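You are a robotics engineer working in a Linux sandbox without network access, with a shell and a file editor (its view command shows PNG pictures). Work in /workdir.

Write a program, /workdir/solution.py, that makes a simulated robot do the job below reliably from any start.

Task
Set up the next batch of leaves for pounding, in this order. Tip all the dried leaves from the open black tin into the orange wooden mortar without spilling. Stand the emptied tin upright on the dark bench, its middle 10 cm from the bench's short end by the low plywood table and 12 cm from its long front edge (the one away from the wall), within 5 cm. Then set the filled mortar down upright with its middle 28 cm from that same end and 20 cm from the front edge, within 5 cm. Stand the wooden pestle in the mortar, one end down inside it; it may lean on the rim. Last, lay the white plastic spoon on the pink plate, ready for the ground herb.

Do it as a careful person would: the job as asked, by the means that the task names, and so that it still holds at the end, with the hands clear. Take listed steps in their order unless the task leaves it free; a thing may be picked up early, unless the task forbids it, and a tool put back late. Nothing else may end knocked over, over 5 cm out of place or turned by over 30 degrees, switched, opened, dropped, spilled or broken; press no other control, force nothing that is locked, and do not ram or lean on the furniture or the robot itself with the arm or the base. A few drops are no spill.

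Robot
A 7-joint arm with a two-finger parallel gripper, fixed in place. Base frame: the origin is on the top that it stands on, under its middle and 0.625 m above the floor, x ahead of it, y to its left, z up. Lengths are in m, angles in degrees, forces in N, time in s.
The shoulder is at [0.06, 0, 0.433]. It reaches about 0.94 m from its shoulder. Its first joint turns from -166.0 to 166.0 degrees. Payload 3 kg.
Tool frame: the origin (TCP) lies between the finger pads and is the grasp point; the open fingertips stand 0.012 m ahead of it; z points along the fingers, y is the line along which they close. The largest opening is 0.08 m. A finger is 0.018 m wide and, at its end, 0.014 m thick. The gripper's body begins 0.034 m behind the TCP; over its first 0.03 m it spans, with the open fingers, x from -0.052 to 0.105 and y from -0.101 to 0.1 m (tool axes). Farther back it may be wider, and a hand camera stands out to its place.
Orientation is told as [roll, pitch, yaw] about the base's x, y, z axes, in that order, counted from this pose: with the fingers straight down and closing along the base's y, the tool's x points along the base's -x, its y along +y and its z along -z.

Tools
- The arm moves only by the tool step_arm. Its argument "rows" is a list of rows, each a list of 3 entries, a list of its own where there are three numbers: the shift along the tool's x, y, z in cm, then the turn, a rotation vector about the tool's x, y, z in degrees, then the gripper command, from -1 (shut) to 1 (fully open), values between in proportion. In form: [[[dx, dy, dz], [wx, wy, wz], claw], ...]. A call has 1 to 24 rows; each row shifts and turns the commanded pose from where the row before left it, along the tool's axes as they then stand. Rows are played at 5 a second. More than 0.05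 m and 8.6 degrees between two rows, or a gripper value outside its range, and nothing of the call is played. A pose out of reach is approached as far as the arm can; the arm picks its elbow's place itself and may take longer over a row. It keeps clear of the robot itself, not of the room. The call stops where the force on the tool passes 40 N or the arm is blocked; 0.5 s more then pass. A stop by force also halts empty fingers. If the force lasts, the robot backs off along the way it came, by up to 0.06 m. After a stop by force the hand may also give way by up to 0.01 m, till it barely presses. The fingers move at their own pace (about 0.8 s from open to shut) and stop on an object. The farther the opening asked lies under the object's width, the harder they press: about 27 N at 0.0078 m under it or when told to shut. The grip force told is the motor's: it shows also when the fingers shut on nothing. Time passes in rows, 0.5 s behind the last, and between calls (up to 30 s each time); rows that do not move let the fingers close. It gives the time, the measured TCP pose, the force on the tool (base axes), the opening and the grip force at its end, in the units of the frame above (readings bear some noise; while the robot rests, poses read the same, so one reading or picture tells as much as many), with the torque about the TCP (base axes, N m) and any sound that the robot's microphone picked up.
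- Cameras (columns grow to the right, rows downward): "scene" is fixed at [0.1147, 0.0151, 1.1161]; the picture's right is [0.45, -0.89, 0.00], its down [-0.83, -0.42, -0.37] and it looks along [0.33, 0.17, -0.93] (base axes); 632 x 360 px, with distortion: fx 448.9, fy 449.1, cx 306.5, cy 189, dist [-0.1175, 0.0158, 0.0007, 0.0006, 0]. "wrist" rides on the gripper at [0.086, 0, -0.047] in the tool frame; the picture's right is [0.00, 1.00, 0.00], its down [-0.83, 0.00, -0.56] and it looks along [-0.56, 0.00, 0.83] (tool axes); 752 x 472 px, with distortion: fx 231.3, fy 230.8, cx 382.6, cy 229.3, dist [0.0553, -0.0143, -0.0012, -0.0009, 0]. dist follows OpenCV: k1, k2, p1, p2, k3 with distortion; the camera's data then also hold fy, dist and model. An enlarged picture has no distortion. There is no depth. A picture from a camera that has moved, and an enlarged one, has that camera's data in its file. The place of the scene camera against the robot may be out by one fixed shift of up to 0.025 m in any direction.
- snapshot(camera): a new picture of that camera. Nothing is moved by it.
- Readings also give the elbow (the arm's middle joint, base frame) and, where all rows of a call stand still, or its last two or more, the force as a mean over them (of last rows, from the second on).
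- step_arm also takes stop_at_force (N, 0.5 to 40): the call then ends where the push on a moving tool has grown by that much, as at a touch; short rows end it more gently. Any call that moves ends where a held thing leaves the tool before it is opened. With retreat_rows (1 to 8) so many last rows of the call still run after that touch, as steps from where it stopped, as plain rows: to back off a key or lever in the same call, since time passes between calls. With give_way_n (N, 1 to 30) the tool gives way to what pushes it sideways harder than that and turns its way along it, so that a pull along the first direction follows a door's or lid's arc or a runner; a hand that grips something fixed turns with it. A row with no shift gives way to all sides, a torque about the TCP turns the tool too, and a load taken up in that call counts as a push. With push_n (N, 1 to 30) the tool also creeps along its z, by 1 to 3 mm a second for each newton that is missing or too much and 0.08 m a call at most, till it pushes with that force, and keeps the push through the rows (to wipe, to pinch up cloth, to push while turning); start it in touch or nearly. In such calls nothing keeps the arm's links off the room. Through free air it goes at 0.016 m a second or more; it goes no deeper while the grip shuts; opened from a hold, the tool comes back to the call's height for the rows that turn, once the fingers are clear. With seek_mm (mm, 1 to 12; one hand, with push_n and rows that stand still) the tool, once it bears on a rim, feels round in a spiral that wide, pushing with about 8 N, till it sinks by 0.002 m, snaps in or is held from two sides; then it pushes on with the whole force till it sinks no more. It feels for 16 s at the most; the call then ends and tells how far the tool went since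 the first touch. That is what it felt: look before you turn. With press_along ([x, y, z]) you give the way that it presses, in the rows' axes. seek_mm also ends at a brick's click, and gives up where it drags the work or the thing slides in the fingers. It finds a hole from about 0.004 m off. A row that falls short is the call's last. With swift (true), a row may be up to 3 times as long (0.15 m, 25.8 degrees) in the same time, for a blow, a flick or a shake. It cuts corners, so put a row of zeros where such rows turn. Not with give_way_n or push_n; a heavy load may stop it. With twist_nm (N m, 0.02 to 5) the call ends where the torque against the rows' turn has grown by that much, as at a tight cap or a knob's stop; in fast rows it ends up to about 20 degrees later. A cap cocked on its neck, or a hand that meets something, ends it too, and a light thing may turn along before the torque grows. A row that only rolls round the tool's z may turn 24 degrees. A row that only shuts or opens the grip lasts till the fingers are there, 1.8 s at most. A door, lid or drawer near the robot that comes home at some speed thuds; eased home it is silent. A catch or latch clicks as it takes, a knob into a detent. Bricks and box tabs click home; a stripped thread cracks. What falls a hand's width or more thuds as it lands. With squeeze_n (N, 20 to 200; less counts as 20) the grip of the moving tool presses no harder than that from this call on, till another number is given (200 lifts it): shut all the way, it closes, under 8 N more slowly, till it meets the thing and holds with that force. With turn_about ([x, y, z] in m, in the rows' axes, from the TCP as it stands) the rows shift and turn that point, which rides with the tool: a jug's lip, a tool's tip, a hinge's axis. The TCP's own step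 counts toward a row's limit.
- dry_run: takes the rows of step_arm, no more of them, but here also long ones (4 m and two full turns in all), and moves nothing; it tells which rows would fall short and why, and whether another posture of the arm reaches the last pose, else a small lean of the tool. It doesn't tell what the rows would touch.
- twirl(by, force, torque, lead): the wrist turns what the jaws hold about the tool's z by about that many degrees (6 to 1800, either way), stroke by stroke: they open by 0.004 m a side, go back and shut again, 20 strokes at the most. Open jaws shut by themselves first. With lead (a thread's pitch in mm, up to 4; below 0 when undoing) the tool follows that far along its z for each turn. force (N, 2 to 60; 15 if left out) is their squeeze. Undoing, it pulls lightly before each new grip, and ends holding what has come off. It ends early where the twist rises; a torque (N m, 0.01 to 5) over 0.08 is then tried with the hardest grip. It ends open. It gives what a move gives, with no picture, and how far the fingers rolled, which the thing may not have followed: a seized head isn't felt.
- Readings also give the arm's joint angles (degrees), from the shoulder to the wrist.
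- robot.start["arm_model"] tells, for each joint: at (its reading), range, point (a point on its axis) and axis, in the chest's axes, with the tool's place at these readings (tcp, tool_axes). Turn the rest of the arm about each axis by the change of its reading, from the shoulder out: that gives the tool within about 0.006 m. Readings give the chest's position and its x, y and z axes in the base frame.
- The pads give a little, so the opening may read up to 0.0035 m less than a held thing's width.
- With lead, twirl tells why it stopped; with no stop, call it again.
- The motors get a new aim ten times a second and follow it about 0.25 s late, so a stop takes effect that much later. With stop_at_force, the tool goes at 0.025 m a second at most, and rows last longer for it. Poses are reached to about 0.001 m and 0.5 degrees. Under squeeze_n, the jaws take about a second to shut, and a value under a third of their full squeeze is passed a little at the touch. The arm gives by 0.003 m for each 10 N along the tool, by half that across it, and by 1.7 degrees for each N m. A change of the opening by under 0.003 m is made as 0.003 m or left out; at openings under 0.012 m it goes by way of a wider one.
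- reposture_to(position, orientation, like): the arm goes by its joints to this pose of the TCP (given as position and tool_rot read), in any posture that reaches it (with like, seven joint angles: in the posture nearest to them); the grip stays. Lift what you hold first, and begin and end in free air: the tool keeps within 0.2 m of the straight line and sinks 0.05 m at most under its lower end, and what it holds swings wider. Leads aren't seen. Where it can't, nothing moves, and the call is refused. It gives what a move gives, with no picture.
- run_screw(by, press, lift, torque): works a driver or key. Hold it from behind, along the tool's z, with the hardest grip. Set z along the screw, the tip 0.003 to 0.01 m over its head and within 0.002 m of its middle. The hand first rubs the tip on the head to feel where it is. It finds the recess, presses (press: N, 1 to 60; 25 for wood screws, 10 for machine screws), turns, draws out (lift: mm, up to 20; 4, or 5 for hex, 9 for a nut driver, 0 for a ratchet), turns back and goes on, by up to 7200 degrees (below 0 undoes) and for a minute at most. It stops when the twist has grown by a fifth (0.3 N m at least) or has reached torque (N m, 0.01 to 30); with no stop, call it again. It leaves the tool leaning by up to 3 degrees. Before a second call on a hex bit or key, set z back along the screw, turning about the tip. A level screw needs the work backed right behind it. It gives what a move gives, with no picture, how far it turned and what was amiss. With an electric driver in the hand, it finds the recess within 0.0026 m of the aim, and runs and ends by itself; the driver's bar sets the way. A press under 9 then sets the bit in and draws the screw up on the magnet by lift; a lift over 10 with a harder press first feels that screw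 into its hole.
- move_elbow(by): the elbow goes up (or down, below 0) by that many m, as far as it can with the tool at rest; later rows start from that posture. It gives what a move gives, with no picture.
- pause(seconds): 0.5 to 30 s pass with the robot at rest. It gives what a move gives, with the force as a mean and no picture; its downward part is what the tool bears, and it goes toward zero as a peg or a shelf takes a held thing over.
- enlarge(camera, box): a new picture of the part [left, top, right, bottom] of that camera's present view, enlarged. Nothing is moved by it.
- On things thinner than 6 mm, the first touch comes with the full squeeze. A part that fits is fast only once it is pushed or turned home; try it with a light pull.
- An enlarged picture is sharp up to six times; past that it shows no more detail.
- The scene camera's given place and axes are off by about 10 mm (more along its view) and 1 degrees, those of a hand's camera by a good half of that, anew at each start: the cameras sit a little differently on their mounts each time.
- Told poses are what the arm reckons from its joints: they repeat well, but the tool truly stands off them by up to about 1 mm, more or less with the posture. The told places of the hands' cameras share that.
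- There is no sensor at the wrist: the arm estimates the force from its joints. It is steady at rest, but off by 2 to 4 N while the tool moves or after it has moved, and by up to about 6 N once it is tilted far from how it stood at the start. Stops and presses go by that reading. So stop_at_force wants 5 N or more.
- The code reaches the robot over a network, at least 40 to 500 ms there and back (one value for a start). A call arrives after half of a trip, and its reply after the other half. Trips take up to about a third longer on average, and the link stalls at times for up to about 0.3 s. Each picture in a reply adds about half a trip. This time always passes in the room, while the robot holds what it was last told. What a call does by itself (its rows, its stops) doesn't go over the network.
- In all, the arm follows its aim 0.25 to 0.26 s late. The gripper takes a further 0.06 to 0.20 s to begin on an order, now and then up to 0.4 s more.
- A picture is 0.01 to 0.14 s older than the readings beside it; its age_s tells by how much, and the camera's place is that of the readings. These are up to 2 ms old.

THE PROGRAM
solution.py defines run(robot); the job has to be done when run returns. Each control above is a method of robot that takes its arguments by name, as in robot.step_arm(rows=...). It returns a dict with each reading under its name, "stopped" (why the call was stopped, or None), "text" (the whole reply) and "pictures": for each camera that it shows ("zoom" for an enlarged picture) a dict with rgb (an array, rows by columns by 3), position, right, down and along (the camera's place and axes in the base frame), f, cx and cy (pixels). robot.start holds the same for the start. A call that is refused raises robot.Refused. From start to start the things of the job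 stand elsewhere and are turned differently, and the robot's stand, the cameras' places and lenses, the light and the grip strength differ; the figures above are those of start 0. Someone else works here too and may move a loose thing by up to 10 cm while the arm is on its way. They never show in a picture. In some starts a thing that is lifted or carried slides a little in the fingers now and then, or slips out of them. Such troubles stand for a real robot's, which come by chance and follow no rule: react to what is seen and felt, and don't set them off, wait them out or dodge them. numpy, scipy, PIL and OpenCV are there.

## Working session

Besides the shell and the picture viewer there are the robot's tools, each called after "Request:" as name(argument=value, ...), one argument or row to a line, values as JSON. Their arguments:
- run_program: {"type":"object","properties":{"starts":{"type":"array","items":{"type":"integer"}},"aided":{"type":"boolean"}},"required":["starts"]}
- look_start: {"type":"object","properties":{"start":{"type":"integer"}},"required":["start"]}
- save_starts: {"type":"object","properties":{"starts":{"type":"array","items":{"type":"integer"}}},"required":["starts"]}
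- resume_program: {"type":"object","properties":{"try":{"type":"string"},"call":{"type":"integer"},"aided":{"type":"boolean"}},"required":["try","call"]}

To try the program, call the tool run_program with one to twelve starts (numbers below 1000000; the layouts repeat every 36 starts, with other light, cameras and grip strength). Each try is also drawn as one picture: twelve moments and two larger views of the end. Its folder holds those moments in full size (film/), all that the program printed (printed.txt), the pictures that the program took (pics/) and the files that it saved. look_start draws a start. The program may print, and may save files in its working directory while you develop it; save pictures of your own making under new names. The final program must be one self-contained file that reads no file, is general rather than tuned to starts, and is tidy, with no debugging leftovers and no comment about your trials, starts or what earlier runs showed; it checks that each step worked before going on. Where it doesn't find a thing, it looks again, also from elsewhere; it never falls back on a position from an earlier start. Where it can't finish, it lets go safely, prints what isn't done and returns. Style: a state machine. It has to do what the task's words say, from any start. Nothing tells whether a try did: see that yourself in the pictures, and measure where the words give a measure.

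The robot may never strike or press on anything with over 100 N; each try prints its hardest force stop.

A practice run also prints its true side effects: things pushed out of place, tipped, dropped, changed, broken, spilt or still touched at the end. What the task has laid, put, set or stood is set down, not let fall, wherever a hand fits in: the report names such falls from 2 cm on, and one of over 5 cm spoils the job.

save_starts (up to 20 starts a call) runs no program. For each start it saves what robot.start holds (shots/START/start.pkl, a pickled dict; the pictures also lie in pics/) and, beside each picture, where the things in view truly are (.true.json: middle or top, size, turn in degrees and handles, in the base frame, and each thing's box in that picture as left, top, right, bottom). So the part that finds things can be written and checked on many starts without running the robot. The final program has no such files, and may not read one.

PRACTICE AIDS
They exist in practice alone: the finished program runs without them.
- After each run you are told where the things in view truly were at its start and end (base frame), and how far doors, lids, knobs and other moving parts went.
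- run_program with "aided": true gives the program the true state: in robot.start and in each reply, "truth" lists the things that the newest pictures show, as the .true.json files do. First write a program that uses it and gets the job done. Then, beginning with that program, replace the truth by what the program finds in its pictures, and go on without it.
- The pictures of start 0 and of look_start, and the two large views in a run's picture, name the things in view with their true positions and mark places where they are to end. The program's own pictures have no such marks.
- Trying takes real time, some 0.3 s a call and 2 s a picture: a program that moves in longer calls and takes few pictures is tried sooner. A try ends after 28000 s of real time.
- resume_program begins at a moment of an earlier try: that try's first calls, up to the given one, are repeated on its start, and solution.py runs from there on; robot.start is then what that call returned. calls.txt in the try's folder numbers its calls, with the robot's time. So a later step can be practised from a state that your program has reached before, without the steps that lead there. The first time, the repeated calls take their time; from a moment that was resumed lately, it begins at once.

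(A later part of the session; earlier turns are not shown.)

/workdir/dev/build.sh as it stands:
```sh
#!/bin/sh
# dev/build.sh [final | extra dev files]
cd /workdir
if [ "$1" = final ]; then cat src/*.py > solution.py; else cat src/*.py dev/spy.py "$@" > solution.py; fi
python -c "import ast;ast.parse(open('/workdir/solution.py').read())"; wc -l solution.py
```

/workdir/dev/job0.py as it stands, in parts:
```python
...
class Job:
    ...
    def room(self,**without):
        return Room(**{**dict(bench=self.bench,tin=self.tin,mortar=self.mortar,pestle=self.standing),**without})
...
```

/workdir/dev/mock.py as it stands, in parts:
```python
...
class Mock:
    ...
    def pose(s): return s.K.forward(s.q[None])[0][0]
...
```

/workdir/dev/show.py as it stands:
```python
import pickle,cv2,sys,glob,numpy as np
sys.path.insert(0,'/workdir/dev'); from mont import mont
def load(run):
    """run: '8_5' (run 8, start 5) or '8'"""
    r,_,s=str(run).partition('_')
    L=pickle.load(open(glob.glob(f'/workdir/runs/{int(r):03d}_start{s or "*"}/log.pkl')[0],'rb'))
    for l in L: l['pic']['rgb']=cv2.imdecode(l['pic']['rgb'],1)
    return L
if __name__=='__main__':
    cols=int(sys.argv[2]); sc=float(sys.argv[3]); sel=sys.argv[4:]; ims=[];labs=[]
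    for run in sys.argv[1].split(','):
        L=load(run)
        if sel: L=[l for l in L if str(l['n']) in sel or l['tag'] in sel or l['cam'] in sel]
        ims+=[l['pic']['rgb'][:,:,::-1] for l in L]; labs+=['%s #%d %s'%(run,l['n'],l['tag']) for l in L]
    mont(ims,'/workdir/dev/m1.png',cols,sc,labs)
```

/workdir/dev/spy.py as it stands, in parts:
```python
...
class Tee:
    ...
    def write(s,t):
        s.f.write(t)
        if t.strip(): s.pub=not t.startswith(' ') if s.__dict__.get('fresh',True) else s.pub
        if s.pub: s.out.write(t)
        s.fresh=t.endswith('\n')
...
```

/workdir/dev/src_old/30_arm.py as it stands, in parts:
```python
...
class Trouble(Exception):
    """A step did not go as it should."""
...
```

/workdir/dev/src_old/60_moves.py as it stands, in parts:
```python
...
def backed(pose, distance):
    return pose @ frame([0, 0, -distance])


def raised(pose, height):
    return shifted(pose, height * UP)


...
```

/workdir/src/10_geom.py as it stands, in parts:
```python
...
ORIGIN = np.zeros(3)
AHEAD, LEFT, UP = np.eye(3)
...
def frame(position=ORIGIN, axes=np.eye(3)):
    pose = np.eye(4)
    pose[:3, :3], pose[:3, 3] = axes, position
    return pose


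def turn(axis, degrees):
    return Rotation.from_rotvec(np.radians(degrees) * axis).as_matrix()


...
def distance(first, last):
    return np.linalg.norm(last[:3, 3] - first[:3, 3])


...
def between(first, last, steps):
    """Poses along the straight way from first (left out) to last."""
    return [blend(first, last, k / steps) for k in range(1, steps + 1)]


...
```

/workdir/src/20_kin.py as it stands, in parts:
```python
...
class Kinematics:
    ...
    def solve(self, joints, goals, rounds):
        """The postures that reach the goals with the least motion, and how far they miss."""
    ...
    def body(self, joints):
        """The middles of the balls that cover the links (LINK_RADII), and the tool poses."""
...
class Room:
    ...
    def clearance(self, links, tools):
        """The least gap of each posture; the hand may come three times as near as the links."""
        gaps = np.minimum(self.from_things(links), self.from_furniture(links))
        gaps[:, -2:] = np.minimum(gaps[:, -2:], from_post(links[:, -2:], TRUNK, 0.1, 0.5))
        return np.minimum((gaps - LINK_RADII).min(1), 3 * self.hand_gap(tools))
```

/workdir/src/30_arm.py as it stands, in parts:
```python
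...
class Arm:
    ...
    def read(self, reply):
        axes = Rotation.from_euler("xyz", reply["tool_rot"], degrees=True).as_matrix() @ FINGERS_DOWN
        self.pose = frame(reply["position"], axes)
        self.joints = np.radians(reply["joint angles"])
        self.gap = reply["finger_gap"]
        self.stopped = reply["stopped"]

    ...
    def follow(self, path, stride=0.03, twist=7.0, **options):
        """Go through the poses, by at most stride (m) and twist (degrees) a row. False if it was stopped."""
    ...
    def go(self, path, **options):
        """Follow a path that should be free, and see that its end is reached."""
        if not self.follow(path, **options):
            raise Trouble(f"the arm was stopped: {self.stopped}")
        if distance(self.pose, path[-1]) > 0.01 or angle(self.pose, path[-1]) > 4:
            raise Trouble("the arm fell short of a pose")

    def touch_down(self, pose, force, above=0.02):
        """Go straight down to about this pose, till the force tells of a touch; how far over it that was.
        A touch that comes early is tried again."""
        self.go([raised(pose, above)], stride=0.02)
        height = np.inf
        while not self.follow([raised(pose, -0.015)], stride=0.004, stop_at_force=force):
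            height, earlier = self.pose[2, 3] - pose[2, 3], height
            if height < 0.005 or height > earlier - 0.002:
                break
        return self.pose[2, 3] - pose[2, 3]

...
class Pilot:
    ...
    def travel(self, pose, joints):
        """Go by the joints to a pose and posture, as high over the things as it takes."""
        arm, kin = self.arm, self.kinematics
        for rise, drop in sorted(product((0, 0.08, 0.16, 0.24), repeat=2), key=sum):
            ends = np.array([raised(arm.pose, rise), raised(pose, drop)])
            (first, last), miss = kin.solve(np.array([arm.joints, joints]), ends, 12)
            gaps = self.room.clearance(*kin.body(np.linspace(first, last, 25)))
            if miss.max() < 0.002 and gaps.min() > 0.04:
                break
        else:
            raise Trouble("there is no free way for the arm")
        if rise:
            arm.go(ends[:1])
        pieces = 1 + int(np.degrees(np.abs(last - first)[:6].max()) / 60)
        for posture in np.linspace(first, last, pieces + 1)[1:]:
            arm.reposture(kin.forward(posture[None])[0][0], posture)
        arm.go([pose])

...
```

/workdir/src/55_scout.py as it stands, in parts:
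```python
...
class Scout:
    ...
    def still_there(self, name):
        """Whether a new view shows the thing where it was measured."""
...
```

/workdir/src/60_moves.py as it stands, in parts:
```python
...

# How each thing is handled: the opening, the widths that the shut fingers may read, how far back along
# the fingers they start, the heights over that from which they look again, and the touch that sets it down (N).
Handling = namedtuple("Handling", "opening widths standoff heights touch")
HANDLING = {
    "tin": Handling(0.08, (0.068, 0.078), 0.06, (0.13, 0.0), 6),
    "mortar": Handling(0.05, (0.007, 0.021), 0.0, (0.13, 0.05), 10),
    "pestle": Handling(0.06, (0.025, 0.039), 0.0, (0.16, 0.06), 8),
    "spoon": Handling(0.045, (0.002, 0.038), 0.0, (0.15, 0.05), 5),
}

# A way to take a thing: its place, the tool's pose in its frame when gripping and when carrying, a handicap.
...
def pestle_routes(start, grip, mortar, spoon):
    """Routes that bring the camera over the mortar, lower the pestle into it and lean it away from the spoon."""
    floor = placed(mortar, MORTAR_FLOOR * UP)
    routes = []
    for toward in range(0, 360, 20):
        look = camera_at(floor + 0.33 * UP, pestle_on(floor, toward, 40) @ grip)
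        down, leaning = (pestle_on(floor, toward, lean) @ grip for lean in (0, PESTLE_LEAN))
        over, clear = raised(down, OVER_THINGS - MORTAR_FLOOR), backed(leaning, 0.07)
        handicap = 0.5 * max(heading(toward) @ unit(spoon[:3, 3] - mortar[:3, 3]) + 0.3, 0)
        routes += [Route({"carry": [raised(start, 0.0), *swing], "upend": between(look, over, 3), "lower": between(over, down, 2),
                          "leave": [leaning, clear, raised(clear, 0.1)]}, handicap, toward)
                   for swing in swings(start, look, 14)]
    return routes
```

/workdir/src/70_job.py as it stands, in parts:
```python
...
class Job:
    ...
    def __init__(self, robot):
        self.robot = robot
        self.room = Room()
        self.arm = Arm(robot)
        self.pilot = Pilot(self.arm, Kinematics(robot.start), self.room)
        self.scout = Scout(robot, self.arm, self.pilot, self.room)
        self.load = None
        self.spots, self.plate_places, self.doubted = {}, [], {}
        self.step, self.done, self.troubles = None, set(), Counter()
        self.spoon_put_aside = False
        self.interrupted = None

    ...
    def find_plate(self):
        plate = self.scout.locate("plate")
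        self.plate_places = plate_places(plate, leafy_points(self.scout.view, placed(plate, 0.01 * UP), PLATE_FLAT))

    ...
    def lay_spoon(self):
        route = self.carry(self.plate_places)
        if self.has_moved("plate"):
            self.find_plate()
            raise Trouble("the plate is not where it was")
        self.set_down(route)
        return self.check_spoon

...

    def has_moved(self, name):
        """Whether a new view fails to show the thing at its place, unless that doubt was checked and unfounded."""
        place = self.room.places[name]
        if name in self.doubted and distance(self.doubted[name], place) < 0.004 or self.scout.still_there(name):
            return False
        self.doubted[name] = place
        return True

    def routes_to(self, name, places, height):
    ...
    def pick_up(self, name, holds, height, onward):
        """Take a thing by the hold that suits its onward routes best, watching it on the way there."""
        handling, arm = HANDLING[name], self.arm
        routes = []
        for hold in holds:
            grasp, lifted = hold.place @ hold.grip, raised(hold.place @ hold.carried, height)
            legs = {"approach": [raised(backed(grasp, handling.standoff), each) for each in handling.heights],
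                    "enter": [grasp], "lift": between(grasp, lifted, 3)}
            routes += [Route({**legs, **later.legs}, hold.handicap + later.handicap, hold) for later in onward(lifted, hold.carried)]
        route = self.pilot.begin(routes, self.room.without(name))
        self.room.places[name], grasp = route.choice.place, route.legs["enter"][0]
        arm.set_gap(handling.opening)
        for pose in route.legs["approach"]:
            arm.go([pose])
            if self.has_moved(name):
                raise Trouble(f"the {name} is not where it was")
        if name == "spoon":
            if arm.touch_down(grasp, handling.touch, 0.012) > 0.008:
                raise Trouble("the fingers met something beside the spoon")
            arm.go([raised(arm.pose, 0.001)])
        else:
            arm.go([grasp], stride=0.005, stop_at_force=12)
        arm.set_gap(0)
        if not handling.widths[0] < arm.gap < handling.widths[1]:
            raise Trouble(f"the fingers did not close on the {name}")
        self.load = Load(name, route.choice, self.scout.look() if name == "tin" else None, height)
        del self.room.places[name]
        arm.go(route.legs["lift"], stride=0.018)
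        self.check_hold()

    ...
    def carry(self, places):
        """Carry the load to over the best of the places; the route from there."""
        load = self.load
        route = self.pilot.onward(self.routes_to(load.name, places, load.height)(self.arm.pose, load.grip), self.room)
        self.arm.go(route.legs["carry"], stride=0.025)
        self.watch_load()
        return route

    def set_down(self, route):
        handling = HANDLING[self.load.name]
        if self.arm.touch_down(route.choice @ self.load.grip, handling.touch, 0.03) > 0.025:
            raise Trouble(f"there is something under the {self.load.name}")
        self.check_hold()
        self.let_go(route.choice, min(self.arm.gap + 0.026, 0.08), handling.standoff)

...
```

```bash
cd /workdir
cat > dev/tr.sh <<'E'
#!/bin/sh
# dev/tr.sh RUN START pattern before after
f=/workdir/runs/$(printf %03d $1)_start$2/dev.txt
grep -v ' pic ' $f | grep -B${4:-8} -A${5:-8} -m${6:-1} -- "$3" | sed 's/mean force: [^|]*//; s/; the commanded pose.*//' | cut -c1-${7:-210}
E
chmod +x dev/tr.sh; dev/tr.sh 10 7 "no free way" 10 6; echo; dev/tr.sh 10 29 "not where" 7 14; echo; dev/tr.sh 10 16 "not where" 7 14; echo;  dev/tr.sh 10 19 "left the tool" 8 30
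```

```text
   #130 take_spoon.pick_up.set_gap step2 t230 p[0.4351, 0.299, 0.1394] F[-1.2, -0.6, -0.1] gap 0.0289/36 q[19, 25, 21, 143, 35, 5, 94] 
   #131 take_spoon.pick_up step15 t233 p[0.4351, 0.2983, 0.3775] F[0.0, -0.8, -2.6] gap 0.0289/36 q[21, -12, 15, 142, 23, 42, 112] 
  > play n23 ok12 best 0.43
   #132 lay_spoon.carry step18 t238 p[0.592, -0.0796, 0.384] F[-1.9, -0.9, -1.2] gap 0.0289/36 q[2, 10, -11, 111, 1, 74, -4] 
  > settle PLATE d1.2 a0 s0.62
   #134 lay_spoon.set_down.touch_down step12 t241 p[0.5907, -0.0807, 0.1725] F[0.1, -1.7, 0.8] gap 0.0289/36 q[0, 29, -9, 118, 5, 48, -7] 
   #135 lay_spoon.set_down.touch_down step13 t244 p[0.5898, -0.0816, 0.1436] F[-1.7, -0.7, -0.1] gap 0.0289/36 q[1, 33, -10, 117, 6, 46, -8] stopped in row 10: the force on the tool changed by as much as was as
  > touch_down 0.9 mm
   #136 lay_spoon.set_down.let_go.set_gap step2 t245 p[0.5898, -0.0815, 0.1436] F[-1.7, -0.7, -0.1] gap 0.0546/0 q[1, 33, -10, 117, 6, 46, -8] 
   #137 lay_spoon.set_down.let_go step7 t247 p[0.5903, -0.0812, 0.254] F[0.3, -1.7, -1.2] gap 0.0546/0 q[3, 20, -11, 118, 3, 58, -6] 
check_spoon: there is no free way for the arm
  > play n12 ok12 best 1.00
   #138 recover.back_off step11 t250 p[0.6064, -0.0821, 0.452] F[-0.6, -4.2, -0.8] gap 0.0546/0 q[3, 9, -12, 101, 1, 84, -5] 
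take_spoon: there is no free way for the arm
  > play n12 ok12 best 1.00
   #139 recover.back_off step7 t252 p[0.6139, -0.0827, 0.5605] F[0.4, -1.4, -1.6] gap 0.0546/0 q[2, 11, -12, 84, 1, 101, -5] 
take_spoon: there is no free way for the arm

  > search TIN_RIM (0.3288 0.3498 0.124 y0) s0.72
  > play n412 ok113 best 0.88
   #32 take_tin.pick_up.reposture repo t59 p[0.4, 0.3502, 0.3687] F[2.0, 0.5, -2.6] gap 0.0799/0 q[22, 25, 13, 100, 26, 107, -149] 
   #33 take_tin.pick_up step2 t60 p[0.3993, 0.3496, 0.3698] F[1.9, 0.9, -2.4] gap 0.0799/0 q[22, 25, 13, 100, 26, 107, -149] 
   #34 take_tin.pick_up.set_gap step2 t61 p[0.3992, 0.3497, 0.3698] F[1.6, 0.7, -2.7] gap 0.0799/0 q[22, 25, 13, 100, 26, 107, -149] 
   #35 take_tin.pick_up step2 t62 p[0.4006, 0.3497, 0.3686] F[1.8, 0.5, -2.2] gap 0.0799/0 q[22, 25, 13, 100, 26, 107, -149] 
  > settle TIN_RIM d16.0 a29 s-0.02
take_tin: the tin is not where it was
  > play n12 ok12 best 1.00
   #37 recover.back_off step12 t65 p[0.4519, 0.3498, 0.5394] F[1.7, -0.5, -0.5] gap 0.0799/0 q[19, 28, 13, 71, 30, 131, -137] 
   #38 take_tin.locate.reposture repo t67 p[0.4134, 0.3036, 0.4543] F[-0.3, -1.1, -0.9] gap 0.0799/0 q[29, 6, 8, 106, 8, 100, -90] 
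   #39 take_tin.locate.reposture repo t69 p[0.3768, 0.2205, 0.39] F[1.1, 0.9, 0.3] gap 0.0799/0 q[35, -18, 6, 142, -14, 69, -43] 
   #40 take_tin.locate step2 t70 p[0.3767, 0.2207, 0.3914] F[1.3, 0.6, -0.2] gap 0.0799/0 q[35, -18, 6, 142, -14, 69, -43] 
  > search MORTAR_RIM (0.3763 0.1559 0.124 y1) s0.80
  > search SPOON (0.3907 0.2816 0.124 y179) s0.87
  > choose_spots {'tin': [0.353, 0.455, 0.124], 'mortar': [0.533, 0.374, 0.124]}True
   #42 take_tin.locate.reposture repo t72 p[0.3286, 0.4148, 0.3905] F[1.6, 0.9, 1.5] gap 0.0799/0 q[51, 4, 10, 118, -10, 76, -25] 
   #43 take_tin.locate step2 t73 p[0.3286, 0.4147, 0.3904] F[1.5, 0.9, 1.5] gap 0.0799/0 q[51, 3, 10, 118, -10, 76, -25] 
  > search TIN_RIM (0.3285 0.3500 0.124 y91) s0.68
  > play n433 ok112 best 0.88
   #45 take_tin.pick_up.reposture repo t78 p[0.3999, 0.3507, 0.3694] F[2.8, -1.6, -1.4] gap 0.0799/0 q[22, 25, 12, 100, 26, 107, -149] 
   #46 take_tin.pick_up step2 t79 p[0.3999, 0.3506, 0.3694] F[2.8, -1.6, -1.4] gap 0.0799/0 q[22, 25, 12, 100, 26, 107, -149] 

  > search TIN_RIM (0.4400 0.4464 0.124 y67) s0.76
  > play n329 ok71 best 0.88
   #32 take_tin.pick_up.reposture repo t60 p[0.5059, 0.4188, 0.3689] F[-1.3, -0.2, 4.4] gap 0.0800/0 q[19, 38, 14, 81, 38, 101, -132] 
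   #33 take_tin.pick_up step2 t60 p[0.5058, 0.4191, 0.3694] F[-1.3, -0.2, 4.4] gap 0.0800/0 q[19, 38, 14, 81, 38, 101, -131] 
   #34 take_tin.pick_up.set_gap step2 t61 p[0.5058, 0.4191, 0.3693] F[-1.3, -0.3, 4.3] gap 0.0800/0 q[19, 38, 14, 81, 38, 101, -131] 
   #35 take_tin.pick_up step2 t62 p[0.5045, 0.4184, 0.3698] F[-1.5, -1.3, 3.7] gap 0.0800/0 q[19, 38, 14, 82, 38, 100, -132] 
  > settle TIN_RIM d1.7 a0 s0.18
take_tin: the tin is not where it was
  > play n12 ok12 best 1.00
   #37 recover.back_off step11 t65 p[0.5526, 0.3986, 0.5402] F[-1.7, -2.1, 3.0] gap 0.0800/0 q[15, 44, 18, 49, 40, 122, -114] 
   #38 take_tin.locate.reposture repo t68 p[0.4634, 0.3577, 0.4615] F[-0.9, 0.0, 2.6] gap 0.0800/0 q[28, 13, 8, 96, 14, 96, -79] 
   #39 take_tin.locate.reposture repo t70 p[0.3743, 0.2185, 0.3906] F[-0.5, 1.4, 0.6] gap 0.0800/0 q[34, -18, 8, 143, -14, 69, -43] 
   #40 take_tin.locate step2 t71 p[0.3745, 0.2185, 0.3905] F[-0.2, 1.4, 0.8] gap 0.0800/0 q[34, -18, 8, 143, -14, 69, -43] 
  > search MORTAR_RIM (0.3743 0.1530 0.124 y1) s0.79
  > search SPOON (0.3553 0.2871 0.124 y-144) s0.86
  > choose_spots {'tin': [0.352, 0.453, 0.124], 'mortar': [0.531, 0.372, 0.124]}True
   #42 take_tin.locate.reposture repo t73 p[0.4298, 0.3677, 0.4141] F[-2.4, -0.3, 1.1] gap 0.0800/0 q[36, 5, 13, 113, -13, 78, -36] 
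   #43 take_tin.locate.reposture repo t75 p[0.4398, 0.5116, 0.3906] F[-2.3, -2.2, -0.7] gap 0.0800/0 q[54, 28, 4, 82, -12, 86, -30] 
   #44 take_tin.locate step2 t76 p[0.44, 0.5113, 0.391] F[-2.3, -2.3, -0.6] gap 0.0800/0 q[54, 28, 4, 83, -12, 86, -30] 
  > search TIN_RIM (0.4398 0.4459 0.124 y67) s0.76
  > play n329 ok71 best 0.88
   #46 take_tin.pick_up.reposture repo t79 p[0.5055, 0.4189, 0.3692] F[-2.2, -0.9, 3.6] gap 0.0800/0 q[18, 38, 15, 81, 37, 100, -131] 

   #92 take_pestle.pick_up.set_gap step2 t162 p[0.5644, 0.177, 0.3001] F[-0.6, 0.2, 0.3] gap 0.0605/0 q[90, 24, -67, 128, 3, 46, 96] 
   #93 take_pestle.pick_up step2 t163 p[0.5645, 0.1773, 0.3011] F[-0.3, 0.9, -0.2] gap 0.0605/0 q[90, 24, -67, 128, 3, 46, 96] 
  > settle PESTLE d1.1 a0 s0.74
   #95 take_pestle.pick_up step5 t164 p[0.5648, 0.1768, 0.2005] F[0.2, 0.6, 1.0] gap 0.0605/0 q[77, 35, -52, 128, 13, 34, 92] 
  > settle PESTLE d1.3 a0 s0.69
   #97 take_pestle.pick_up step13 t168 p[0.5642, 0.1788, 0.1413] F[0.3, 1.1, -0.3] gap 0.0605/0 q[71, 42, -44, 126, 17, 29, 92] 
   #98 take_pestle.pick_up.set_gap step2 t169 p[0.5642, 0.1788, 0.1412] F[1.4, 1.0, 0.4] gap 0.0318/34 q[70, 42, -44, 126, 18, 28, 91] 
   !! #99 wooden pestle [0.577, 0.136, 0.142] -> [0.578, 0.139, 0.142] yaw -74.0 tilt 2 rel [-0.015  0.004  0.079] was [-0.042  0.     0.014]
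   #99 take_pestle.pick_up step11 t170 p[0.5632, 0.1777, 0.2115] F[0.5, 1.6, -0.5] gap 0.0000/24 q[78, 34, -53, 129, 12, 35, 94] stopped in row 5: the held thing left the tool
take_pestle: the arm was stopped: stopped in row 5: the held thing left the tool
   #100 recover.set_gap step2 t172 p[0.5634, 0.1778, 0.2113] F[0.5, 1.5, -0.5] gap 0.0000/24 q[78, 34, -53, 129, 12, 35, 94] 
  > play n12 ok12 best 1.00
   #101 recover.back_off step11 t174 p[0.5574, 0.1974, 0.4081] F[0.7, 0.8, 0.2] gap 0.0000/24 q[110, 13, -86, 121, -8, 61, 103] 
   #102 take_pestle.locate.reposture repo t177 p[0.5806, 0.136, 0.3659] F[-0.7, 0.0, 0.8] gap 0.0000/25 q[57, 10, -44, 117, 5, 65, 79] 
   #103 take_pestle.locate.reposture repo t179 p[0.6077, 0.0804, 0.3906] F[-0.3, 0.7, 0.3] gap 0.0000/24 q[9, 8, -6, 113, 20, 69, 54] 
   #104 take_pestle.locate step2 t180 p[0.6065, 0.0808, 0.391] F[0.9, 0.1, 0.1] gap 0.0000/24 q[9, 8, -7, 113, 20, 69, 54] 
  > search PESTLE (0.5775 0.1389 0.141 y106) s0.75
  > play n962 ok96 best 0.80
   #106 take_pestle.pick_up.reposture repo t183 p[0.5854, 0.1262, 0.3218] F[0.3, 0.2, 0.0] gap 0.0000/24 q[42, 12, -29, 120, 5, 58, 80] 
   #107 take_pestle.pick_up.reposture repo t184 p[0.5661, 0.1804, 0.3008] F[0.6, 0.9, 0.1] gap 0.0000/24 q[74, 16, -50, 127, -10, 46, 106] 
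   #108 take_pestle.pick_up step2 t185 p[0.5662, 0.1804, 0.3008] F[1.0, -0.2, -0.5] gap 0.0000/24 q[74, 16, -50, 127, -11, 47, 106] 
   #109 take_pestle.pick_up.set_gap step2 t187 p[0.5662, 0.1804, 0.3008] F[1.0, -0.1, -0.5] gap 0.0598/0 q[74, 16, -50, 127, -11, 47, 106] 
   #110 take_pestle.pick_up step2 t188 p[0.5662, 0.1804, 0.3008] F[1.0, -0.1, -0.5] gap 0.0598/0 q[74, 16, -50, 127, -11, 47, 106] 
  > settle PESTLE d1.0 a0 s0.74
   #112 take_pestle.pick_up step5 t189 p[0.5659, 0.1802, 0.2004] F[0.2, 1.2, 1.3] gap 0.0598/0 q[66, 29, -42, 128, -2, 33, 103] 
  > settle PESTLE d0.8 a0 s0.70
   #114 take_pestle.pick_up step13 t193 p[0.5661, 0.1811, 0.1409] F[-0.6, 0.8, 1.1] gap 0.0598/0 q[61, 37, -36, 126, 3, 27, 103] 
   #115 take_pestle.pick_up.set_gap step2 t194 p[0.5662, 0.1811, 0.1407] F[0.3, 0.8, 1.6] gap 0.0320/35 q[61, 37, -36, 126, 3, 28, 102] 
   #116 take_pestle.pick_up step11 t197 p[0.5651, 0.1795, 0.3111] F[-0.2, 1.5, -1.6] gap 0.0320/35 q[73, 14, -50, 127, -13, 48, 107] 
  > play n26 ok10 best 0.77
   #117 stand_pestle.bring_to_mortar step24 t202 p[0.5189, 0.3236, 0.365] F[0.4, -0.7, -1.8] gap 0.0320/35 q[65, 14, -30, 111, 2, 68, -28] 
   #118 stand_pestle.bring_to_mortar step14 t206 p[0.4919, 0.4071, 0.3968] F[0.1, 0.2, -1.3] gap 0.0320/35 q[73, 11, -23, 113, -30, 61, -74] 
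  > support PESTLE_TOP s0.62
  > follow_pestle d[-4.  0.  0.] a6
  > search MORTAR_RIM (0.5317 0.3735 0.124 y1) s0.78
   #120 stand_pestle step7 t208 p[0.532, 0.3742, 0.4044] F[-0.9, 0.9, 0.1] gap 0.0320/35 q[80, 20, -27, 112, -65, 75, -53] 
  > support PESTLE_TOP s0.65
  > follow_pestle d[-4.  0.  0.] a4
   #122 stand_pestle.touch_down step2 t209 p[0.531, 0.3727, 0.4004] F[-0.2, 0.9, 0.7] gap 0.0320/36 q[79, 18, -26, 113, -62, 73, -54] 
```

```bash
cd /workdir; python dev/show.py 10_29,10_16,10_7,10_34,10_5,10_19 3 0.55 36; grep -h -A1 '#36 pic' runs/010_*/dev.txt | grep '>'
```

```text
  > settle TIN_RIM d1.7 a0 s0.18
  > settle TIN_RIM d16.0 a29 s-0.02
```

View /workdir/dev/m1.png

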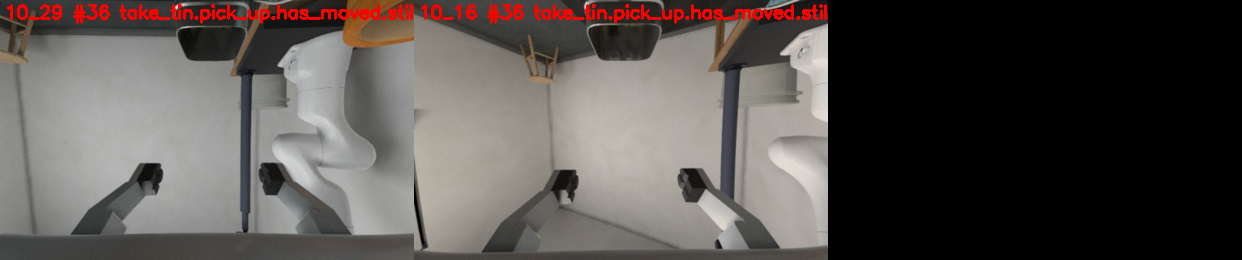

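```bash
cd /workdir; python - <<'E'
import re
def sub(f,a,b):
    s=open(f).read(); assert s.count(a)==1,(f,a,s.count(a)); open(f,'w').write(s.replace(a,b))
sub('src/30_arm.py','''        while not self.follow([raised(pose, -0.015)], stride=0.004, stop_at_force=force):''',
'''        while not self.follow([raised(pose, -0.015)], stride=min(above / 8, 0.004), stop_at_force=force):''')
sub('src/30_arm.py','def touch_down(self, pose, force, above=0.02):','def touch_down(self, pose, force, above):')
sub('src/30_arm.py','''        for rise, drop in sorted(product((0, 0.08, 0.16, 0.24), repeat=2), key=sum):
            ends = np.array([raised(arm.pose, rise), raised(pose, drop)])
            (first, last), miss = kin.solve(np.array([arm.joints, joints]), ends, 12)
            gaps = self.room.clearance(*kin.body(np.linspace(first, last, 25)))
            if miss.max() < 0.002 and gaps.min() > 0.04:
                break
        else:
            raise Trouble("there is no free way for the arm")
        if rise:
            arm.go(ends[:1])
''','''        ways = []
        for rise, drop in product((0, 0.08, 0.16, 0.24), repeat=2):
            ends = np.array([raised(arm.pose, rise), raised(pose, drop)])
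            (first, last), miss = kin.solve(np.array([arm.joints, joints]), ends, 12)
            gaps = self.room.clearance(*kin.body(np.linspace(first, last, 25)))
            if miss.max() < 0.002 and gaps.min() >= min(gaps[0], gaps[-1], 0.012) - 0.002:
                ways.append((min(gaps.min(), 0.045) - 0.01 * (rise + drop), rise, first, last))
        if not ways:
            raise Trouble("there is no free way for the arm")
        _, rise, first, last = max(ways, key=lambda way: way[0])
        if rise:
            arm.go([raised(arm.pose, rise)])
''')
sub('src/60_moves.py','''# How each thing is handled: the opening, the widths that the shut fingers may read, how far back along
# the fingers they start, the heights over that from which they look again, and the touch that sets it down (N).
Handling = namedtuple("Handling", "opening widths standoff heights touch")
HANDLING = {
    "tin": Handling(0.08, (0.068, 0.078), 0.06, (0.13, 0.0), 6),
    "mortar": Handling(0.05, (0.007, 0.021), 0.0, (0.13, 0.05), 10),
    "pestle": Handling(0.06, (0.025, 0.039), 0.0, (0.16, 0.06), 8),
    "spoon": Handling(0.045, (0.002, 0.038), 0.0, (0.15, 0.05), 5),
}
''','''# How each thing is handled: the opening, the widths that the shut fingers may read, how far back along the
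# fingers they start, the two heights over that from which the hand looks again, how far it nods at the upper one,
# and the touch that sets the thing down (N).
Handling = namedtuple("Handling", "opening widths standoff heights nod touch")
HANDLING = {
    "tin": Handling(0.08, (0.068, 0.078), 0.06, (0.14, 0.0), 40, 6),
    "mortar": Handling(0.05, (0.007, 0.021), 0.0, (0.13, 0.05), 0, 10),
    "pestle": Handling(0.06, (0.025, 0.039), 0.0, (0.16, 0.06), 0, 8),
    "spoon": Handling(0.045, (0.002, 0.038), 0.0, (0.15, 0.05), 0, 5),
}
''')
sub('src/60_moves.py','[raised(start, 0.0), *swing]','[start, *swing]')
sub('src/70_job.py','''            legs = {"approach": [raised(backed(grasp, handling.standoff), each) for each in handling.heights],
                    "enter": [grasp], "lift": between(grasp, lifted, 3)}
''','''            high, low = (raised(backed(grasp, handling.standoff), each) for each in handling.heights)
            high = high @ frame(ORIGIN, turn(LEFT, handling.nod))
            legs = {"look": [high], "approach": between(high, low, 3), "enter": [grasp], "lift": between(grasp, lifted, 3)}
''')
sub('src/70_job.py','''        for pose in route.legs["approach"]:
            arm.go([pose])
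            if self.has_moved(name):
                raise Trouble(f"the {name} is not where it was")
''','''        self.check_unmoved(name)
        arm.go(route.legs["approach"], stride=0.005, stop_at_force=12)
        self.check_unmoved(name)
''')
sub('src/70_job.py','''    def has_moved(self, name):
        """Whether a new view fails to show the thing at its place, unless that doubt was checked and unfounded."""
        place = self.room.places[name]
        if name in self.doubted and distance(self.doubted[name], place) < 0.004 or self.scout.still_there(name):
            return False
        self.doubted[name] = place
        return True
''','''    def check_unmoved(self, name):
        """See in a new view that the thing is at its place, unless that doubt was raised before and unfounded."""
        place, height = self.room.places[name], self.arm.pose[2, 3]
        unfounded = any(distance(place, old) < 0.004 and abs(height - then) < 0.02 for old, then in self.doubts)
        if not (unfounded or self.scout.still_there(name)):
            self.doubts.append((place, height))
            raise Trouble(f"the {name} is not where it was")
''')
sub('src/70_job.py','self.spots, self.plate_places, self.doubted = {}, [], {}','self.spots, self.plate_places, self.doubts = {}, [], []')
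sub('src/70_job.py','''        route = self.carry(self.plate_places)
        if self.has_moved("plate"):
            self.find_plate()
            raise Trouble("the plate is not where it was")
        self.set_down(route)
''','''        if self.load.troubles:
            self.find_plate()
        route = self.carry(self.plate_places)
        self.check_unmoved("plate")
        self.set_down(route)
''')
E
dev/build.sh
```

```text
1455 solution.py
```

Request:
run_program(
  starts=[37,38,39,44,45,46,48,49,50,51],
  aided=true,
)

```text
start 37: the program ran to its end; ended at 295 s after 144 calls; force stops 0; side effects: none; picture: runs/011_start37/film.png
truly, at the start (base frame, m): dried leaf tin middle [0.618, 0.407, 0.181], turned -152.0 degrees; wooden mortar middle [0.376, 0.154, 0.181], turned 180.0 degrees; bench front strip top [0.88, 0.445, 0.124], turned 180.0 degrees; wooden pestle middle [0.577, 0.137, 0.141], turned -74.0 degrees; mortar top [0.376, 0.154, 0.151], turned 180.0 degrees; plastic spoon middle [0.36, 0.295, 0.126], turned -43.0 degrees; pink plate middle [0.55, -0.075, 0.136], turned 173.0 degrees; scale power key middle [0.435, 0.058, 0.137], slid to -0.0 (shut 0.0, open 0.001); scale tare key middle [0.399, 0.053, 0.137], slid to -0.0 (shut 0.0, open 0.001); pocket scale middle [0.42, 0.032, 0.132], turned -173.0 degrees; sealer jaw middle [0.351, 0.043, 0.135], turned to 14.7 degrees (shut 15.0, open 0.0); sealed sachet middle [0.715, 0.035, 0.171], turned 176.0 degrees; sealed sachet middle [0.719, 0.035, 0.172], turned 176.0 degrees; stacked drawstring tea bag middle [0.732, -0.09, 0.204], turned 178.0 degrees; sealed sachet middle [0.723, 0.034, 0.171], turned 176.0 degrees; sealed sachet middle [0.728, 0.034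, 0.172], turned 176.0 degrees
truly, at the end (base frame, m): dried leaf tin middle [0.352, 0.453, 0.181], turned -110.0 degrees; wooden mortar middle [0.534, 0.372, 0.18], turned 120.0 degrees; wooden pestle middle [0.556, 0.353, 0.235], turned 147.0 degrees; plastic spoon middle [0.551, -0.063, 0.131], turned 145.0 degrees; pink plate middle [0.55, -0.075, 0.136], turned 173.0 degrees; lid middle [0.77, 0.21, 0.134], turned 180.0 degrees
truly, parts that move: scale power key slides from 0 (shut) to 1 (open) mm: -0 at the start, -0 to -0 on the way, -0 at the end; scale tare key slides from 0 (shut) to 1 (open) mm: -0 at the start, -0 to -0 on the way, -0 at the end; sealer jaw turns from 15 (shut) to 0 (open) degrees: 14.7 at the start, 14.7 to 14.7 on the way, 14.7 at the end; sealer power key slides from 0 (shut) to 2 (open) mm: -0 at the start, -0 to -0 on the way, -0 at the end
The job is done.

start 38: the program ran to its end; ended at 283 s after 141 calls; force stops 0; side effects: none; picture: runs/011_start38/film.png
truly, at the start (base frame, m): dried leaf tin middle [0.412, 0.426, 0.181], turned -170.0 degrees; wooden mortar middle [0.376, 0.154, 0.181], turned -180.0 degrees; bench front strip top [0.88, 0.445, 0.124], turned -180.0 degrees; wooden pestle middle [0.577, 0.137, 0.141], turned -74.0 degrees; mortar top [0.376, 0.154, 0.151], turned -180.0 degrees; plastic spoon middle [0.35, 0.319, 0.126], turned 36.0 degrees; pink plate middle [0.55, -0.075, 0.136], turned 173.0 degrees
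truly, at the end (base frame, m): dried leaf tin middle [0.361, 0.459, 0.181], turned 160.0 degrees; wooden mortar middle [0.536, 0.373, 0.18], turned 126.0 degrees; wooden pestle middle [0.562, 0.352, 0.242], turned 141.0 degrees; plastic spoon middle [0.553, -0.062, 0.131], turned 175.0 degrees; pink plate middle [0.551, -0.075, 0.136], turned 173.0 degrees; lid middle [0.77, 0.21, 0.134], turned -180.0 degrees
truly, parts that move: sealer jaw turns from 15 (shut) to 0 (open) degrees: 14.7 at the start, 14.7 to 14.7 on the way, 14.7 at the end; scale tare key slides from 0 (shut) to 1 (open) mm: -0 at the start, -0 to -0 on the way, -0 at the end; sealer power key slides from 0 (shut) to 2 (open) mm: -0 at the start, -0 to -0 on the way, -0 at the end; scale power key slides from 0 (shut) to 1 (open) mm: -0 at the start, -0 to -0 on the way, -0 at the end
The job is done.

start 39: the program ran to its end; ended at 295 s after 141 calls; force stops 0; side effects: none; picture: runs/011_start39/film.png
truly, at the start (base frame, m): dried leaf tin middle [0.434, 0.452, 0.181], turned -160.0 degrees; wooden mortar middle [0.376, 0.154, 0.181], turned 180.0 degrees; bench front strip top [0.88, 0.445, 0.124], turned 180.0 degrees; wooden pestle middle [0.577, 0.137, 0.141], turned -74.0 degrees; mortar top [0.376, 0.154, 0.151], turned 180.0 degrees; plastic spoon middle [0.346, 0.323, 0.126], turned -63.0 degrees; pink plate middle [0.55, -0.075, 0.136], turned 173.0 degrees; scale power key middle [0.435, 0.058, 0.137], slid to -0.0 (shut 0.0, open 0.001); scale tare key middle [0.399, 0.053, 0.137], slid to -0.0 (shut 0.0, open 0.001); pocket scale middle [0.42, 0.032, 0.132], turned -173.0 degrees; sealer jaw middle [0.351, 0.043, 0.135], turned to 14.7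 degrees (shut 15.0, open 0.0); sealer power key middle [0.298, 0.082, 0.145], slid to -0.0 (shut 0.0, open 0.002); heat sealer middle [0.319, 0.052, 0.135], turned -66.0 degrees; filter bag pack middle [0.396, -0.072, 0.129], turned 168.0 degrees; stacked drawstring tea bag middle [0.732, -0.09, 0.204], turned 178.0 degrees
truly, at the end (base frame, m): dried leaf tin middle [0.352, 0.453, 0.181], turned -110.0 degrees; wooden mortar middle [0.534, 0.374, 0.18], turned 153.0 degrees; bench front strip top [0.88, 0.445, 0.124], turned 180.0 degrees; wooden pestle middle [0.557, 0.349, 0.241], turned 139.0 degrees; plastic spoon middle [0.552, -0.064, 0.131], turned 146.0 degrees; pink plate middle [0.55, -0.075, 0.136], turned 173.0 degrees; lid middle [0.77, 0.21, 0.134], turned 180.0 degrees
truly, parts that move: scale power key slides from 0 (shut) to 1 (open) mm: -0 at the start, -0 to -0 on the way, -0 at the end; scale tare key slides from 0 (shut) to 1 (open) mm: -0 at the start, -0 to -0 on the way, -0 at the end; sealer jaw turns from 15 (shut) to 0 (open) degrees: 14.7 at the start, 14.7 to 14.7 on the way, 14.7 at the end; sealer power key slides from 0 (shut) to 2 (open) mm: -0 at the start, -0 to -0 on the way, -0 at the end
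The job is done.

start 44: the program ran to its end; ended at 276 s after 141 calls; force stops 0; side effects: none; picture: runs/011_start44/film.png
truly, at the start (base frame, m): dried leaf tin middle [0.545, 0.383, 0.181], turned -70.0 degrees; wooden mortar middle [0.376, 0.154, 0.181], turned 180.0 degrees; bench front strip top [0.88, 0.445, 0.124], turned 180.0 degrees; wooden pestle middle [0.577, 0.137, 0.141], turned -74.0 degrees; mortar top [0.376, 0.154, 0.151], turned 180.0 degrees; plastic spoon middle [0.355, 0.275, 0.126], turned 3.0 degrees; pink plate middle [0.55, -0.075, 0.136], turned 173.0 degrees
truly, at the end (base frame, m): dried leaf tin middle [0.353, 0.455, 0.181], turned -39.0 degrees; wooden mortar middle [0.535, 0.373, 0.18], turned 120.0 degrees; bench front strip top [0.88, 0.445, 0.124], turned 180.0 degrees; wooden pestle middle [0.559, 0.354, 0.237], turned 143.0 degrees; plastic spoon middle [0.553, -0.063, 0.131], turned 146.0 degrees; pink plate middle [0.55, -0.075, 0.136], turned 173.0 degrees; lid middle [0.77, 0.21, 0.134], turned 180.0 degrees
truly, parts that move: sealer jaw turns from 15 (shut) to 0 (open) degrees: 14.7 at the start, 14.7 to 14.7 on the way, 14.7 at the end; scale power key slides from 0 (shut) to 1 (open) mm: -0 at the start, -0 to -0 on the way, -0 at the end; scale tare key slides from 0 (shut) to 1 (open) mm: -0 at the start, -0 to -0 on the way, -0 at the end; sealer power key slides from 0 (shut) to 2 (open) mm: -0 at the start, -0 to -0 on the way, -0 at the end
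The job is done.

start 45: the program ran to its end; ended at 288 s after 142 calls; force stops 0; side effects: none; picture: runs/011_start45/film.png
truly, at the start (base frame, m): dried leaf tin middle [0.713, 0.362, 0.181], turned 79.0 degrees; wooden mortar middle [0.376, 0.154, 0.181], turned 180.0 degrees; bench front strip top [0.88, 0.445, 0.124], turned 180.0 degrees; wooden pestle middle [0.577, 0.137, 0.141], turned -74.0 degrees; mortar top [0.376, 0.154, 0.151], turned 180.0 degrees; plastic spoon middle [0.386, 0.293, 0.126], turned -49.0 degrees; pink plate middle [0.55, -0.075, 0.136], turned 173.0 degrees; scale power key middle [0.435, 0.058, 0.137], slid to -0.0 (shut 0.0, open 0.001); scale tare key middle [0.399, 0.053, 0.137], slid to -0.0 (shut 0.0, open 0.001); pocket scale middle [0.42, 0.032, 0.132], turned -173.0 degrees; sealer jaw middle [0.351, 0.043, 0.135], turned to 14.7 degrees (shut 15.0, open 0.0)
truly, at the end (base frame, m): dried leaf tin middle [0.351, 0.453, 0.181], turned 160.0 degrees; wooden mortar middle [0.544, 0.371, 0.18], turned 125.0 degrees; wooden pestle middle [0.567, 0.354, 0.235], turned 149.0 degrees; plastic spoon middle [0.55, -0.064, 0.131], turned 175.0 degrees; pink plate middle [0.55, -0.075, 0.136], turned 173.0 degrees; lid middle [0.77, 0.21, 0.134], turned 180.0 degrees; sealed sachet middle [0.715, 0.035, 0.171], turned 176.0 degrees; sealed sachet middle [0.719, 0.035, 0.172], turned 176.0 degrees; sealed sachet middle [0.723, 0.034, 0.171], turned 176.0 degrees; sealed sachet middle [0.737, 0.037, 0.172], turned 176.0 degrees
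truly, parts that move: scale power key slides from 0 (shut) to 1 (open) mm: -0 at the start, -0 to -0 on the way, -0 at the end; scale tare key slides from 0 (shut) to 1 (open) mm: -0 at the start, -0 to -0 on the way, -0 at the end; sealer jaw turns from 15 (shut) to 0 (open) degrees: 14.7 at the start, 14.7 to 14.7 on the way, 14.7 at the end; sealer power key slides from 0 (shut) to 2 (open) mm: -0 at the start, -0 to -0 on the way, -0 at the end
The job is done.

start 46: the program ran to its end; ended at 189 s after 104 calls; force stops 0; side effects: none; picture: runs/011_start46/film.png
truly, at the start (base frame, m): dried leaf tin middle [0.672, 0.479, 0.181], turned -36.0 degrees; wooden mortar middle [0.376, 0.154, 0.181], turned 180.0 degrees; bench front strip top [0.88, 0.445, 0.124], turned 180.0 degrees; wooden pestle middle [0.577, 0.137, 0.141], turned -74.0 degrees; mortar top [0.376, 0.154, 0.151], turned 180.0 degrees; plastic spoon middle [0.358, 0.315, 0.126], turned -120.0 degrees; pink plate middle [0.55, -0.075, 0.136], turned 173.0 degrees
truly, at the end (base frame, m): dried leaf tin middle [0.672, 0.479, 0.181], turned -36.0 degrees; wooden mortar middle [0.376, 0.154, 0.181], turned 180.0 degrees; bench front strip top [0.88, 0.445, 0.124], turned 180.0 degrees; wooden pestle middle [0.577, 0.137, 0.141], turned -74.0 degrees; plastic spoon middle [0.358, 0.315, 0.126], turned -120.0 degrees; pink plate middle [0.55, -0.075, 0.136], turned 173.0 degrees
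truly, parts that move: sealer jaw turns from 15 (shut) to 0 (open) degrees: 14.7 at the start, 14.7 to 14.7 on the way, 14.7 at the end; scale power key slides from 0 (shut) to 1 (open) mm: -0 at the start, -0 to -0 on the way, -0 at the end; scale tare key slides from 0 (shut) to 1 (open) mm: -0 at the start, -0 to -0 on the way, -0 at the end; sealer power key slides from 0 (shut) to 2 (open) mm: -0 at the start, -0 to -0 on the way, -0 at the end
take_tin: there is no free route for the arm
take_tin: there is no free route for the arm
take_tin: there is no free route for the arm
take_tin: there is no free route for the arm
take_tin: there is no free route for the arm
take_tin: there is no free route for the arm
take_tin: there is no free route for the arm
take_tin: there is no free route for the arm
take_tin: there is no free route for the arm
Not done: tip the leaves into the mortar; stand the tin at its place; set the mortar at its place; stand the pestle in the mortar; lay the spoon on the plate

start 48: the program ran to its end; ended at 268 s after 140 calls; force stops 0; side effects: none; picture: runs/011_start48/film.png
truly, at the start (base frame, m): dried leaf tin middle [0.612, 0.421, 0.181], turned -143.0 degrees; wooden mortar middle [0.376, 0.154, 0.181], turned 180.0 degrees; bench front strip top [0.88, 0.445, 0.124], turned 180.0 degrees; wooden pestle middle [0.577, 0.137, 0.141], turned -74.0 degrees; mortar top [0.376, 0.154, 0.151], turned 180.0 degrees; plastic spoon middle [0.369, 0.302, 0.126], turned -110.0 degrees; pink plate middle [0.55, -0.075, 0.136], turned 173.0 degrees; stacked drawstring tea bag middle [0.732, -0.09, 0.204], turned 178.0 degrees; stacked drawstring tea bag middle [0.728, -0.135, 0.202], turned 177.0 degrees
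truly, at the end (base frame, m): dried leaf tin middle [0.352, 0.452, 0.181], turned -109.0 degrees; wooden mortar middle [0.533, 0.372, 0.18], turned 119.0 degrees; bench front strip top [0.88, 0.445, 0.124], turned 180.0 degrees; wooden pestle middle [0.555, 0.352, 0.236], turned 151.0 degrees; plastic spoon middle [0.552, -0.065, 0.131], turned 143.0 degrees; pink plate middle [0.55, -0.075, 0.136], turned 173.0 degrees; lid middle [0.77, 0.21, 0.134], turned 180.0 degrees
truly, parts that move: scale power key slides from 0 (shut) to 1 (open) mm: -0 at the start, -0 to -0 on the way, -0 at the end; scale tare key slides from 0 (shut) to 1 (open) mm: -0 at the start, -0 to -0 on the way, -0 at the end; sealer jaw turns from 15 (shut) to 0 (open) degrees: 14.7 at the start, 14.7 to 14.7 on the way, 14.7 at the end; sealer power key slides from 0 (shut) to 2 (open) mm: -0 at the start, -0 to -0 on the way, -0 at the end
The job is done.

start 49: the program ran to its end; ended at 289 s after 141 calls; force stops 0; side effects: none; picture: runs/011_start49/film.png
truly, at the start (base frame, m): dried leaf tin middle [0.451, 0.354, 0.181], turned -176.0 degrees; wooden mortar middle [0.376, 0.154, 0.181], turned -180.0 degrees; bench front strip top [0.88, 0.445, 0.124], turned -180.0 degrees; wooden pestle middle [0.577, 0.137, 0.141], turned -74.0 degrees; mortar top [0.376, 0.154, 0.151], turned -180.0 degrees; plastic spoon middle [0.36, 0.313, 0.126], turned -81.0 degrees; pink plate middle [0.55, -0.075, 0.136], turned 173.0 degrees
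truly, at the end (base frame, m): dried leaf tin middle [0.352, 0.454, 0.181], turned 160.0 degrees; wooden mortar middle [0.545, 0.374, 0.18], turned 149.0 degrees; wooden pestle middle [0.573, 0.357, 0.241], turned 153.0 degrees; plastic spoon middle [0.553, -0.062, 0.131], turned 145.0 degrees; pink plate middle [0.551, -0.075, 0.136], turned 173.0 degrees; lid middle [0.77, 0.21, 0.134], turned -180.0 degrees; sealed sachet middle [0.715, 0.035, 0.171], turned 176.0 degrees; sealed sachet middle [0.719, 0.036, 0.172], turned 176.0 degrees
truly, parts that move: sealer jaw turns from 15 (shut) to 0 (open) degrees: 14.7 at the start, 14.7 to 14.7 on the way, 14.7 at the end; scale tare key slides from 0 (shut) to 1 (open) mm: -0 at the start, -0 to -0 on the way, -0 at the end; sealer power key slides from 0 (shut) to 2 (open) mm: -0 at the start, -0 to -0 on the way, -0 at the end; scale power key slides from 0 (shut) to 1 (open) mm: -0 at the start, -0 to -0 on the way, -0 at the end
The job is done.

start 50: the program ran to its end; ended at 316 s after 141 calls; force stops 0; side effects: none; picture: runs/011_start50/film.png
truly, at the start (base frame, m): dried leaf tin middle [0.547, 0.375, 0.181], turned 159.0 degrees; wooden mortar middle [0.376, 0.154, 0.181], turned 180.0 degrees; bench front strip top [0.88, 0.445, 0.124], turned 180.0 degrees; wooden pestle middle [0.577, 0.137, 0.141], turned -74.0 degrees; plastic spoon middle [0.399, 0.3, 0.126], turned 112.0 degrees; pink plate middle [0.55, -0.075, 0.136], turned 173.0 degrees
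truly, at the end (base frame, m): dried leaf tin middle [0.352, 0.453, 0.181], turned 140.0 degrees; wooden mortar middle [0.541, 0.381, 0.18], turned 148.0 degrees; wooden pestle middle [0.562, 0.354, 0.245], turned 128.0 degrees; mortar top [0.541, 0.382, 0.15], turned 148.0 degrees; plastic spoon middle [0.552, -0.064, 0.131], turned 175.0 degrees; pink plate middle [0.55, -0.075, 0.136], turned 173.0 degrees; lid middle [0.77, 0.21, 0.134], turned 180.0 degrees
truly, parts that move: sealer jaw turns from 15 (shut) to 0 (open) degrees: 14.7 at the start, 14.7 to 14.7 on the way, 14.7 at the end; scale power key slides from 0 (shut) to 1 (open) mm: -0 at the start, -0 to -0 on the way, -0 at the end; scale tare key slides from 0 (shut) to 1 (open) mm: -0 at the start, -0 to -0 on the way, -0 at the end; sealer power key slides from 0 (shut) to 2 (open) mm: -0 at the start, -0 to -0 on the way, -0 at the end
The job is done.

start 51: the program ran to its end; ended at 311 s after 160 calls; force stops 1, the hardest at 40 N; side effects: none; picture: runs/011_start51/film.png
truly, at the start (base frame, m): dried leaf tin middle [0.604, 0.462, 0.181], turned -160.0 degrees; wooden mortar middle [0.376, 0.154, 0.181], turned 180.0 degrees; bench front strip top [0.88, 0.445, 0.124], turned 180.0 degrees; wooden pestle middle [0.577, 0.137, 0.141], turned -74.0 degrees; mortar top [0.376, 0.154, 0.151], turned 180.0 degrees; plastic spoon middle [0.365, 0.322, 0.126], turned 29.0 degrees; pink plate middle [0.55, -0.075, 0.136], turned 173.0 degrees
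truly, at the end (base frame, m): dried leaf tin middle [0.358, 0.461, 0.181], turned -110.0 degrees; wooden mortar middle [0.534, 0.372, 0.18], turned 120.0 degrees; bench front strip top [0.88, 0.445, 0.124], turned 180.0 degrees; wooden pestle middle [0.558, 0.352, 0.237], turned 139.0 degrees; plastic spoon middle [0.552, -0.063, 0.131], turned -35.0 degrees; pink plate middle [0.55, -0.075, 0.136], turned 173.0 degrees; lid middle [0.77, 0.21, 0.134], turned 180.0 degrees
truly, parts that move: scale power key slides from 0 (shut) to 1 (open) mm: -0 at the start, -0 to -0 on the way, -0 at the end; scale tare key slides from 0 (shut) to 1 (open) mm: -0 at the start, -0 to -0 on the way, -0 at the end; sealer power key slides from 0 (shut) to 2 (open) mm: -0 at the start, -0 to -0 on the way, -0 at the end; sealer jaw turns from 15 (shut) to 0 (open) degrees: 14.7 at the start, 14.7 to 14.7 on the way, 14.7 at the end
take_pestle: the arm was stopped: stopped in row 5: the held thing left the tool; the commanded pose is now the measured one
The job is done.
```

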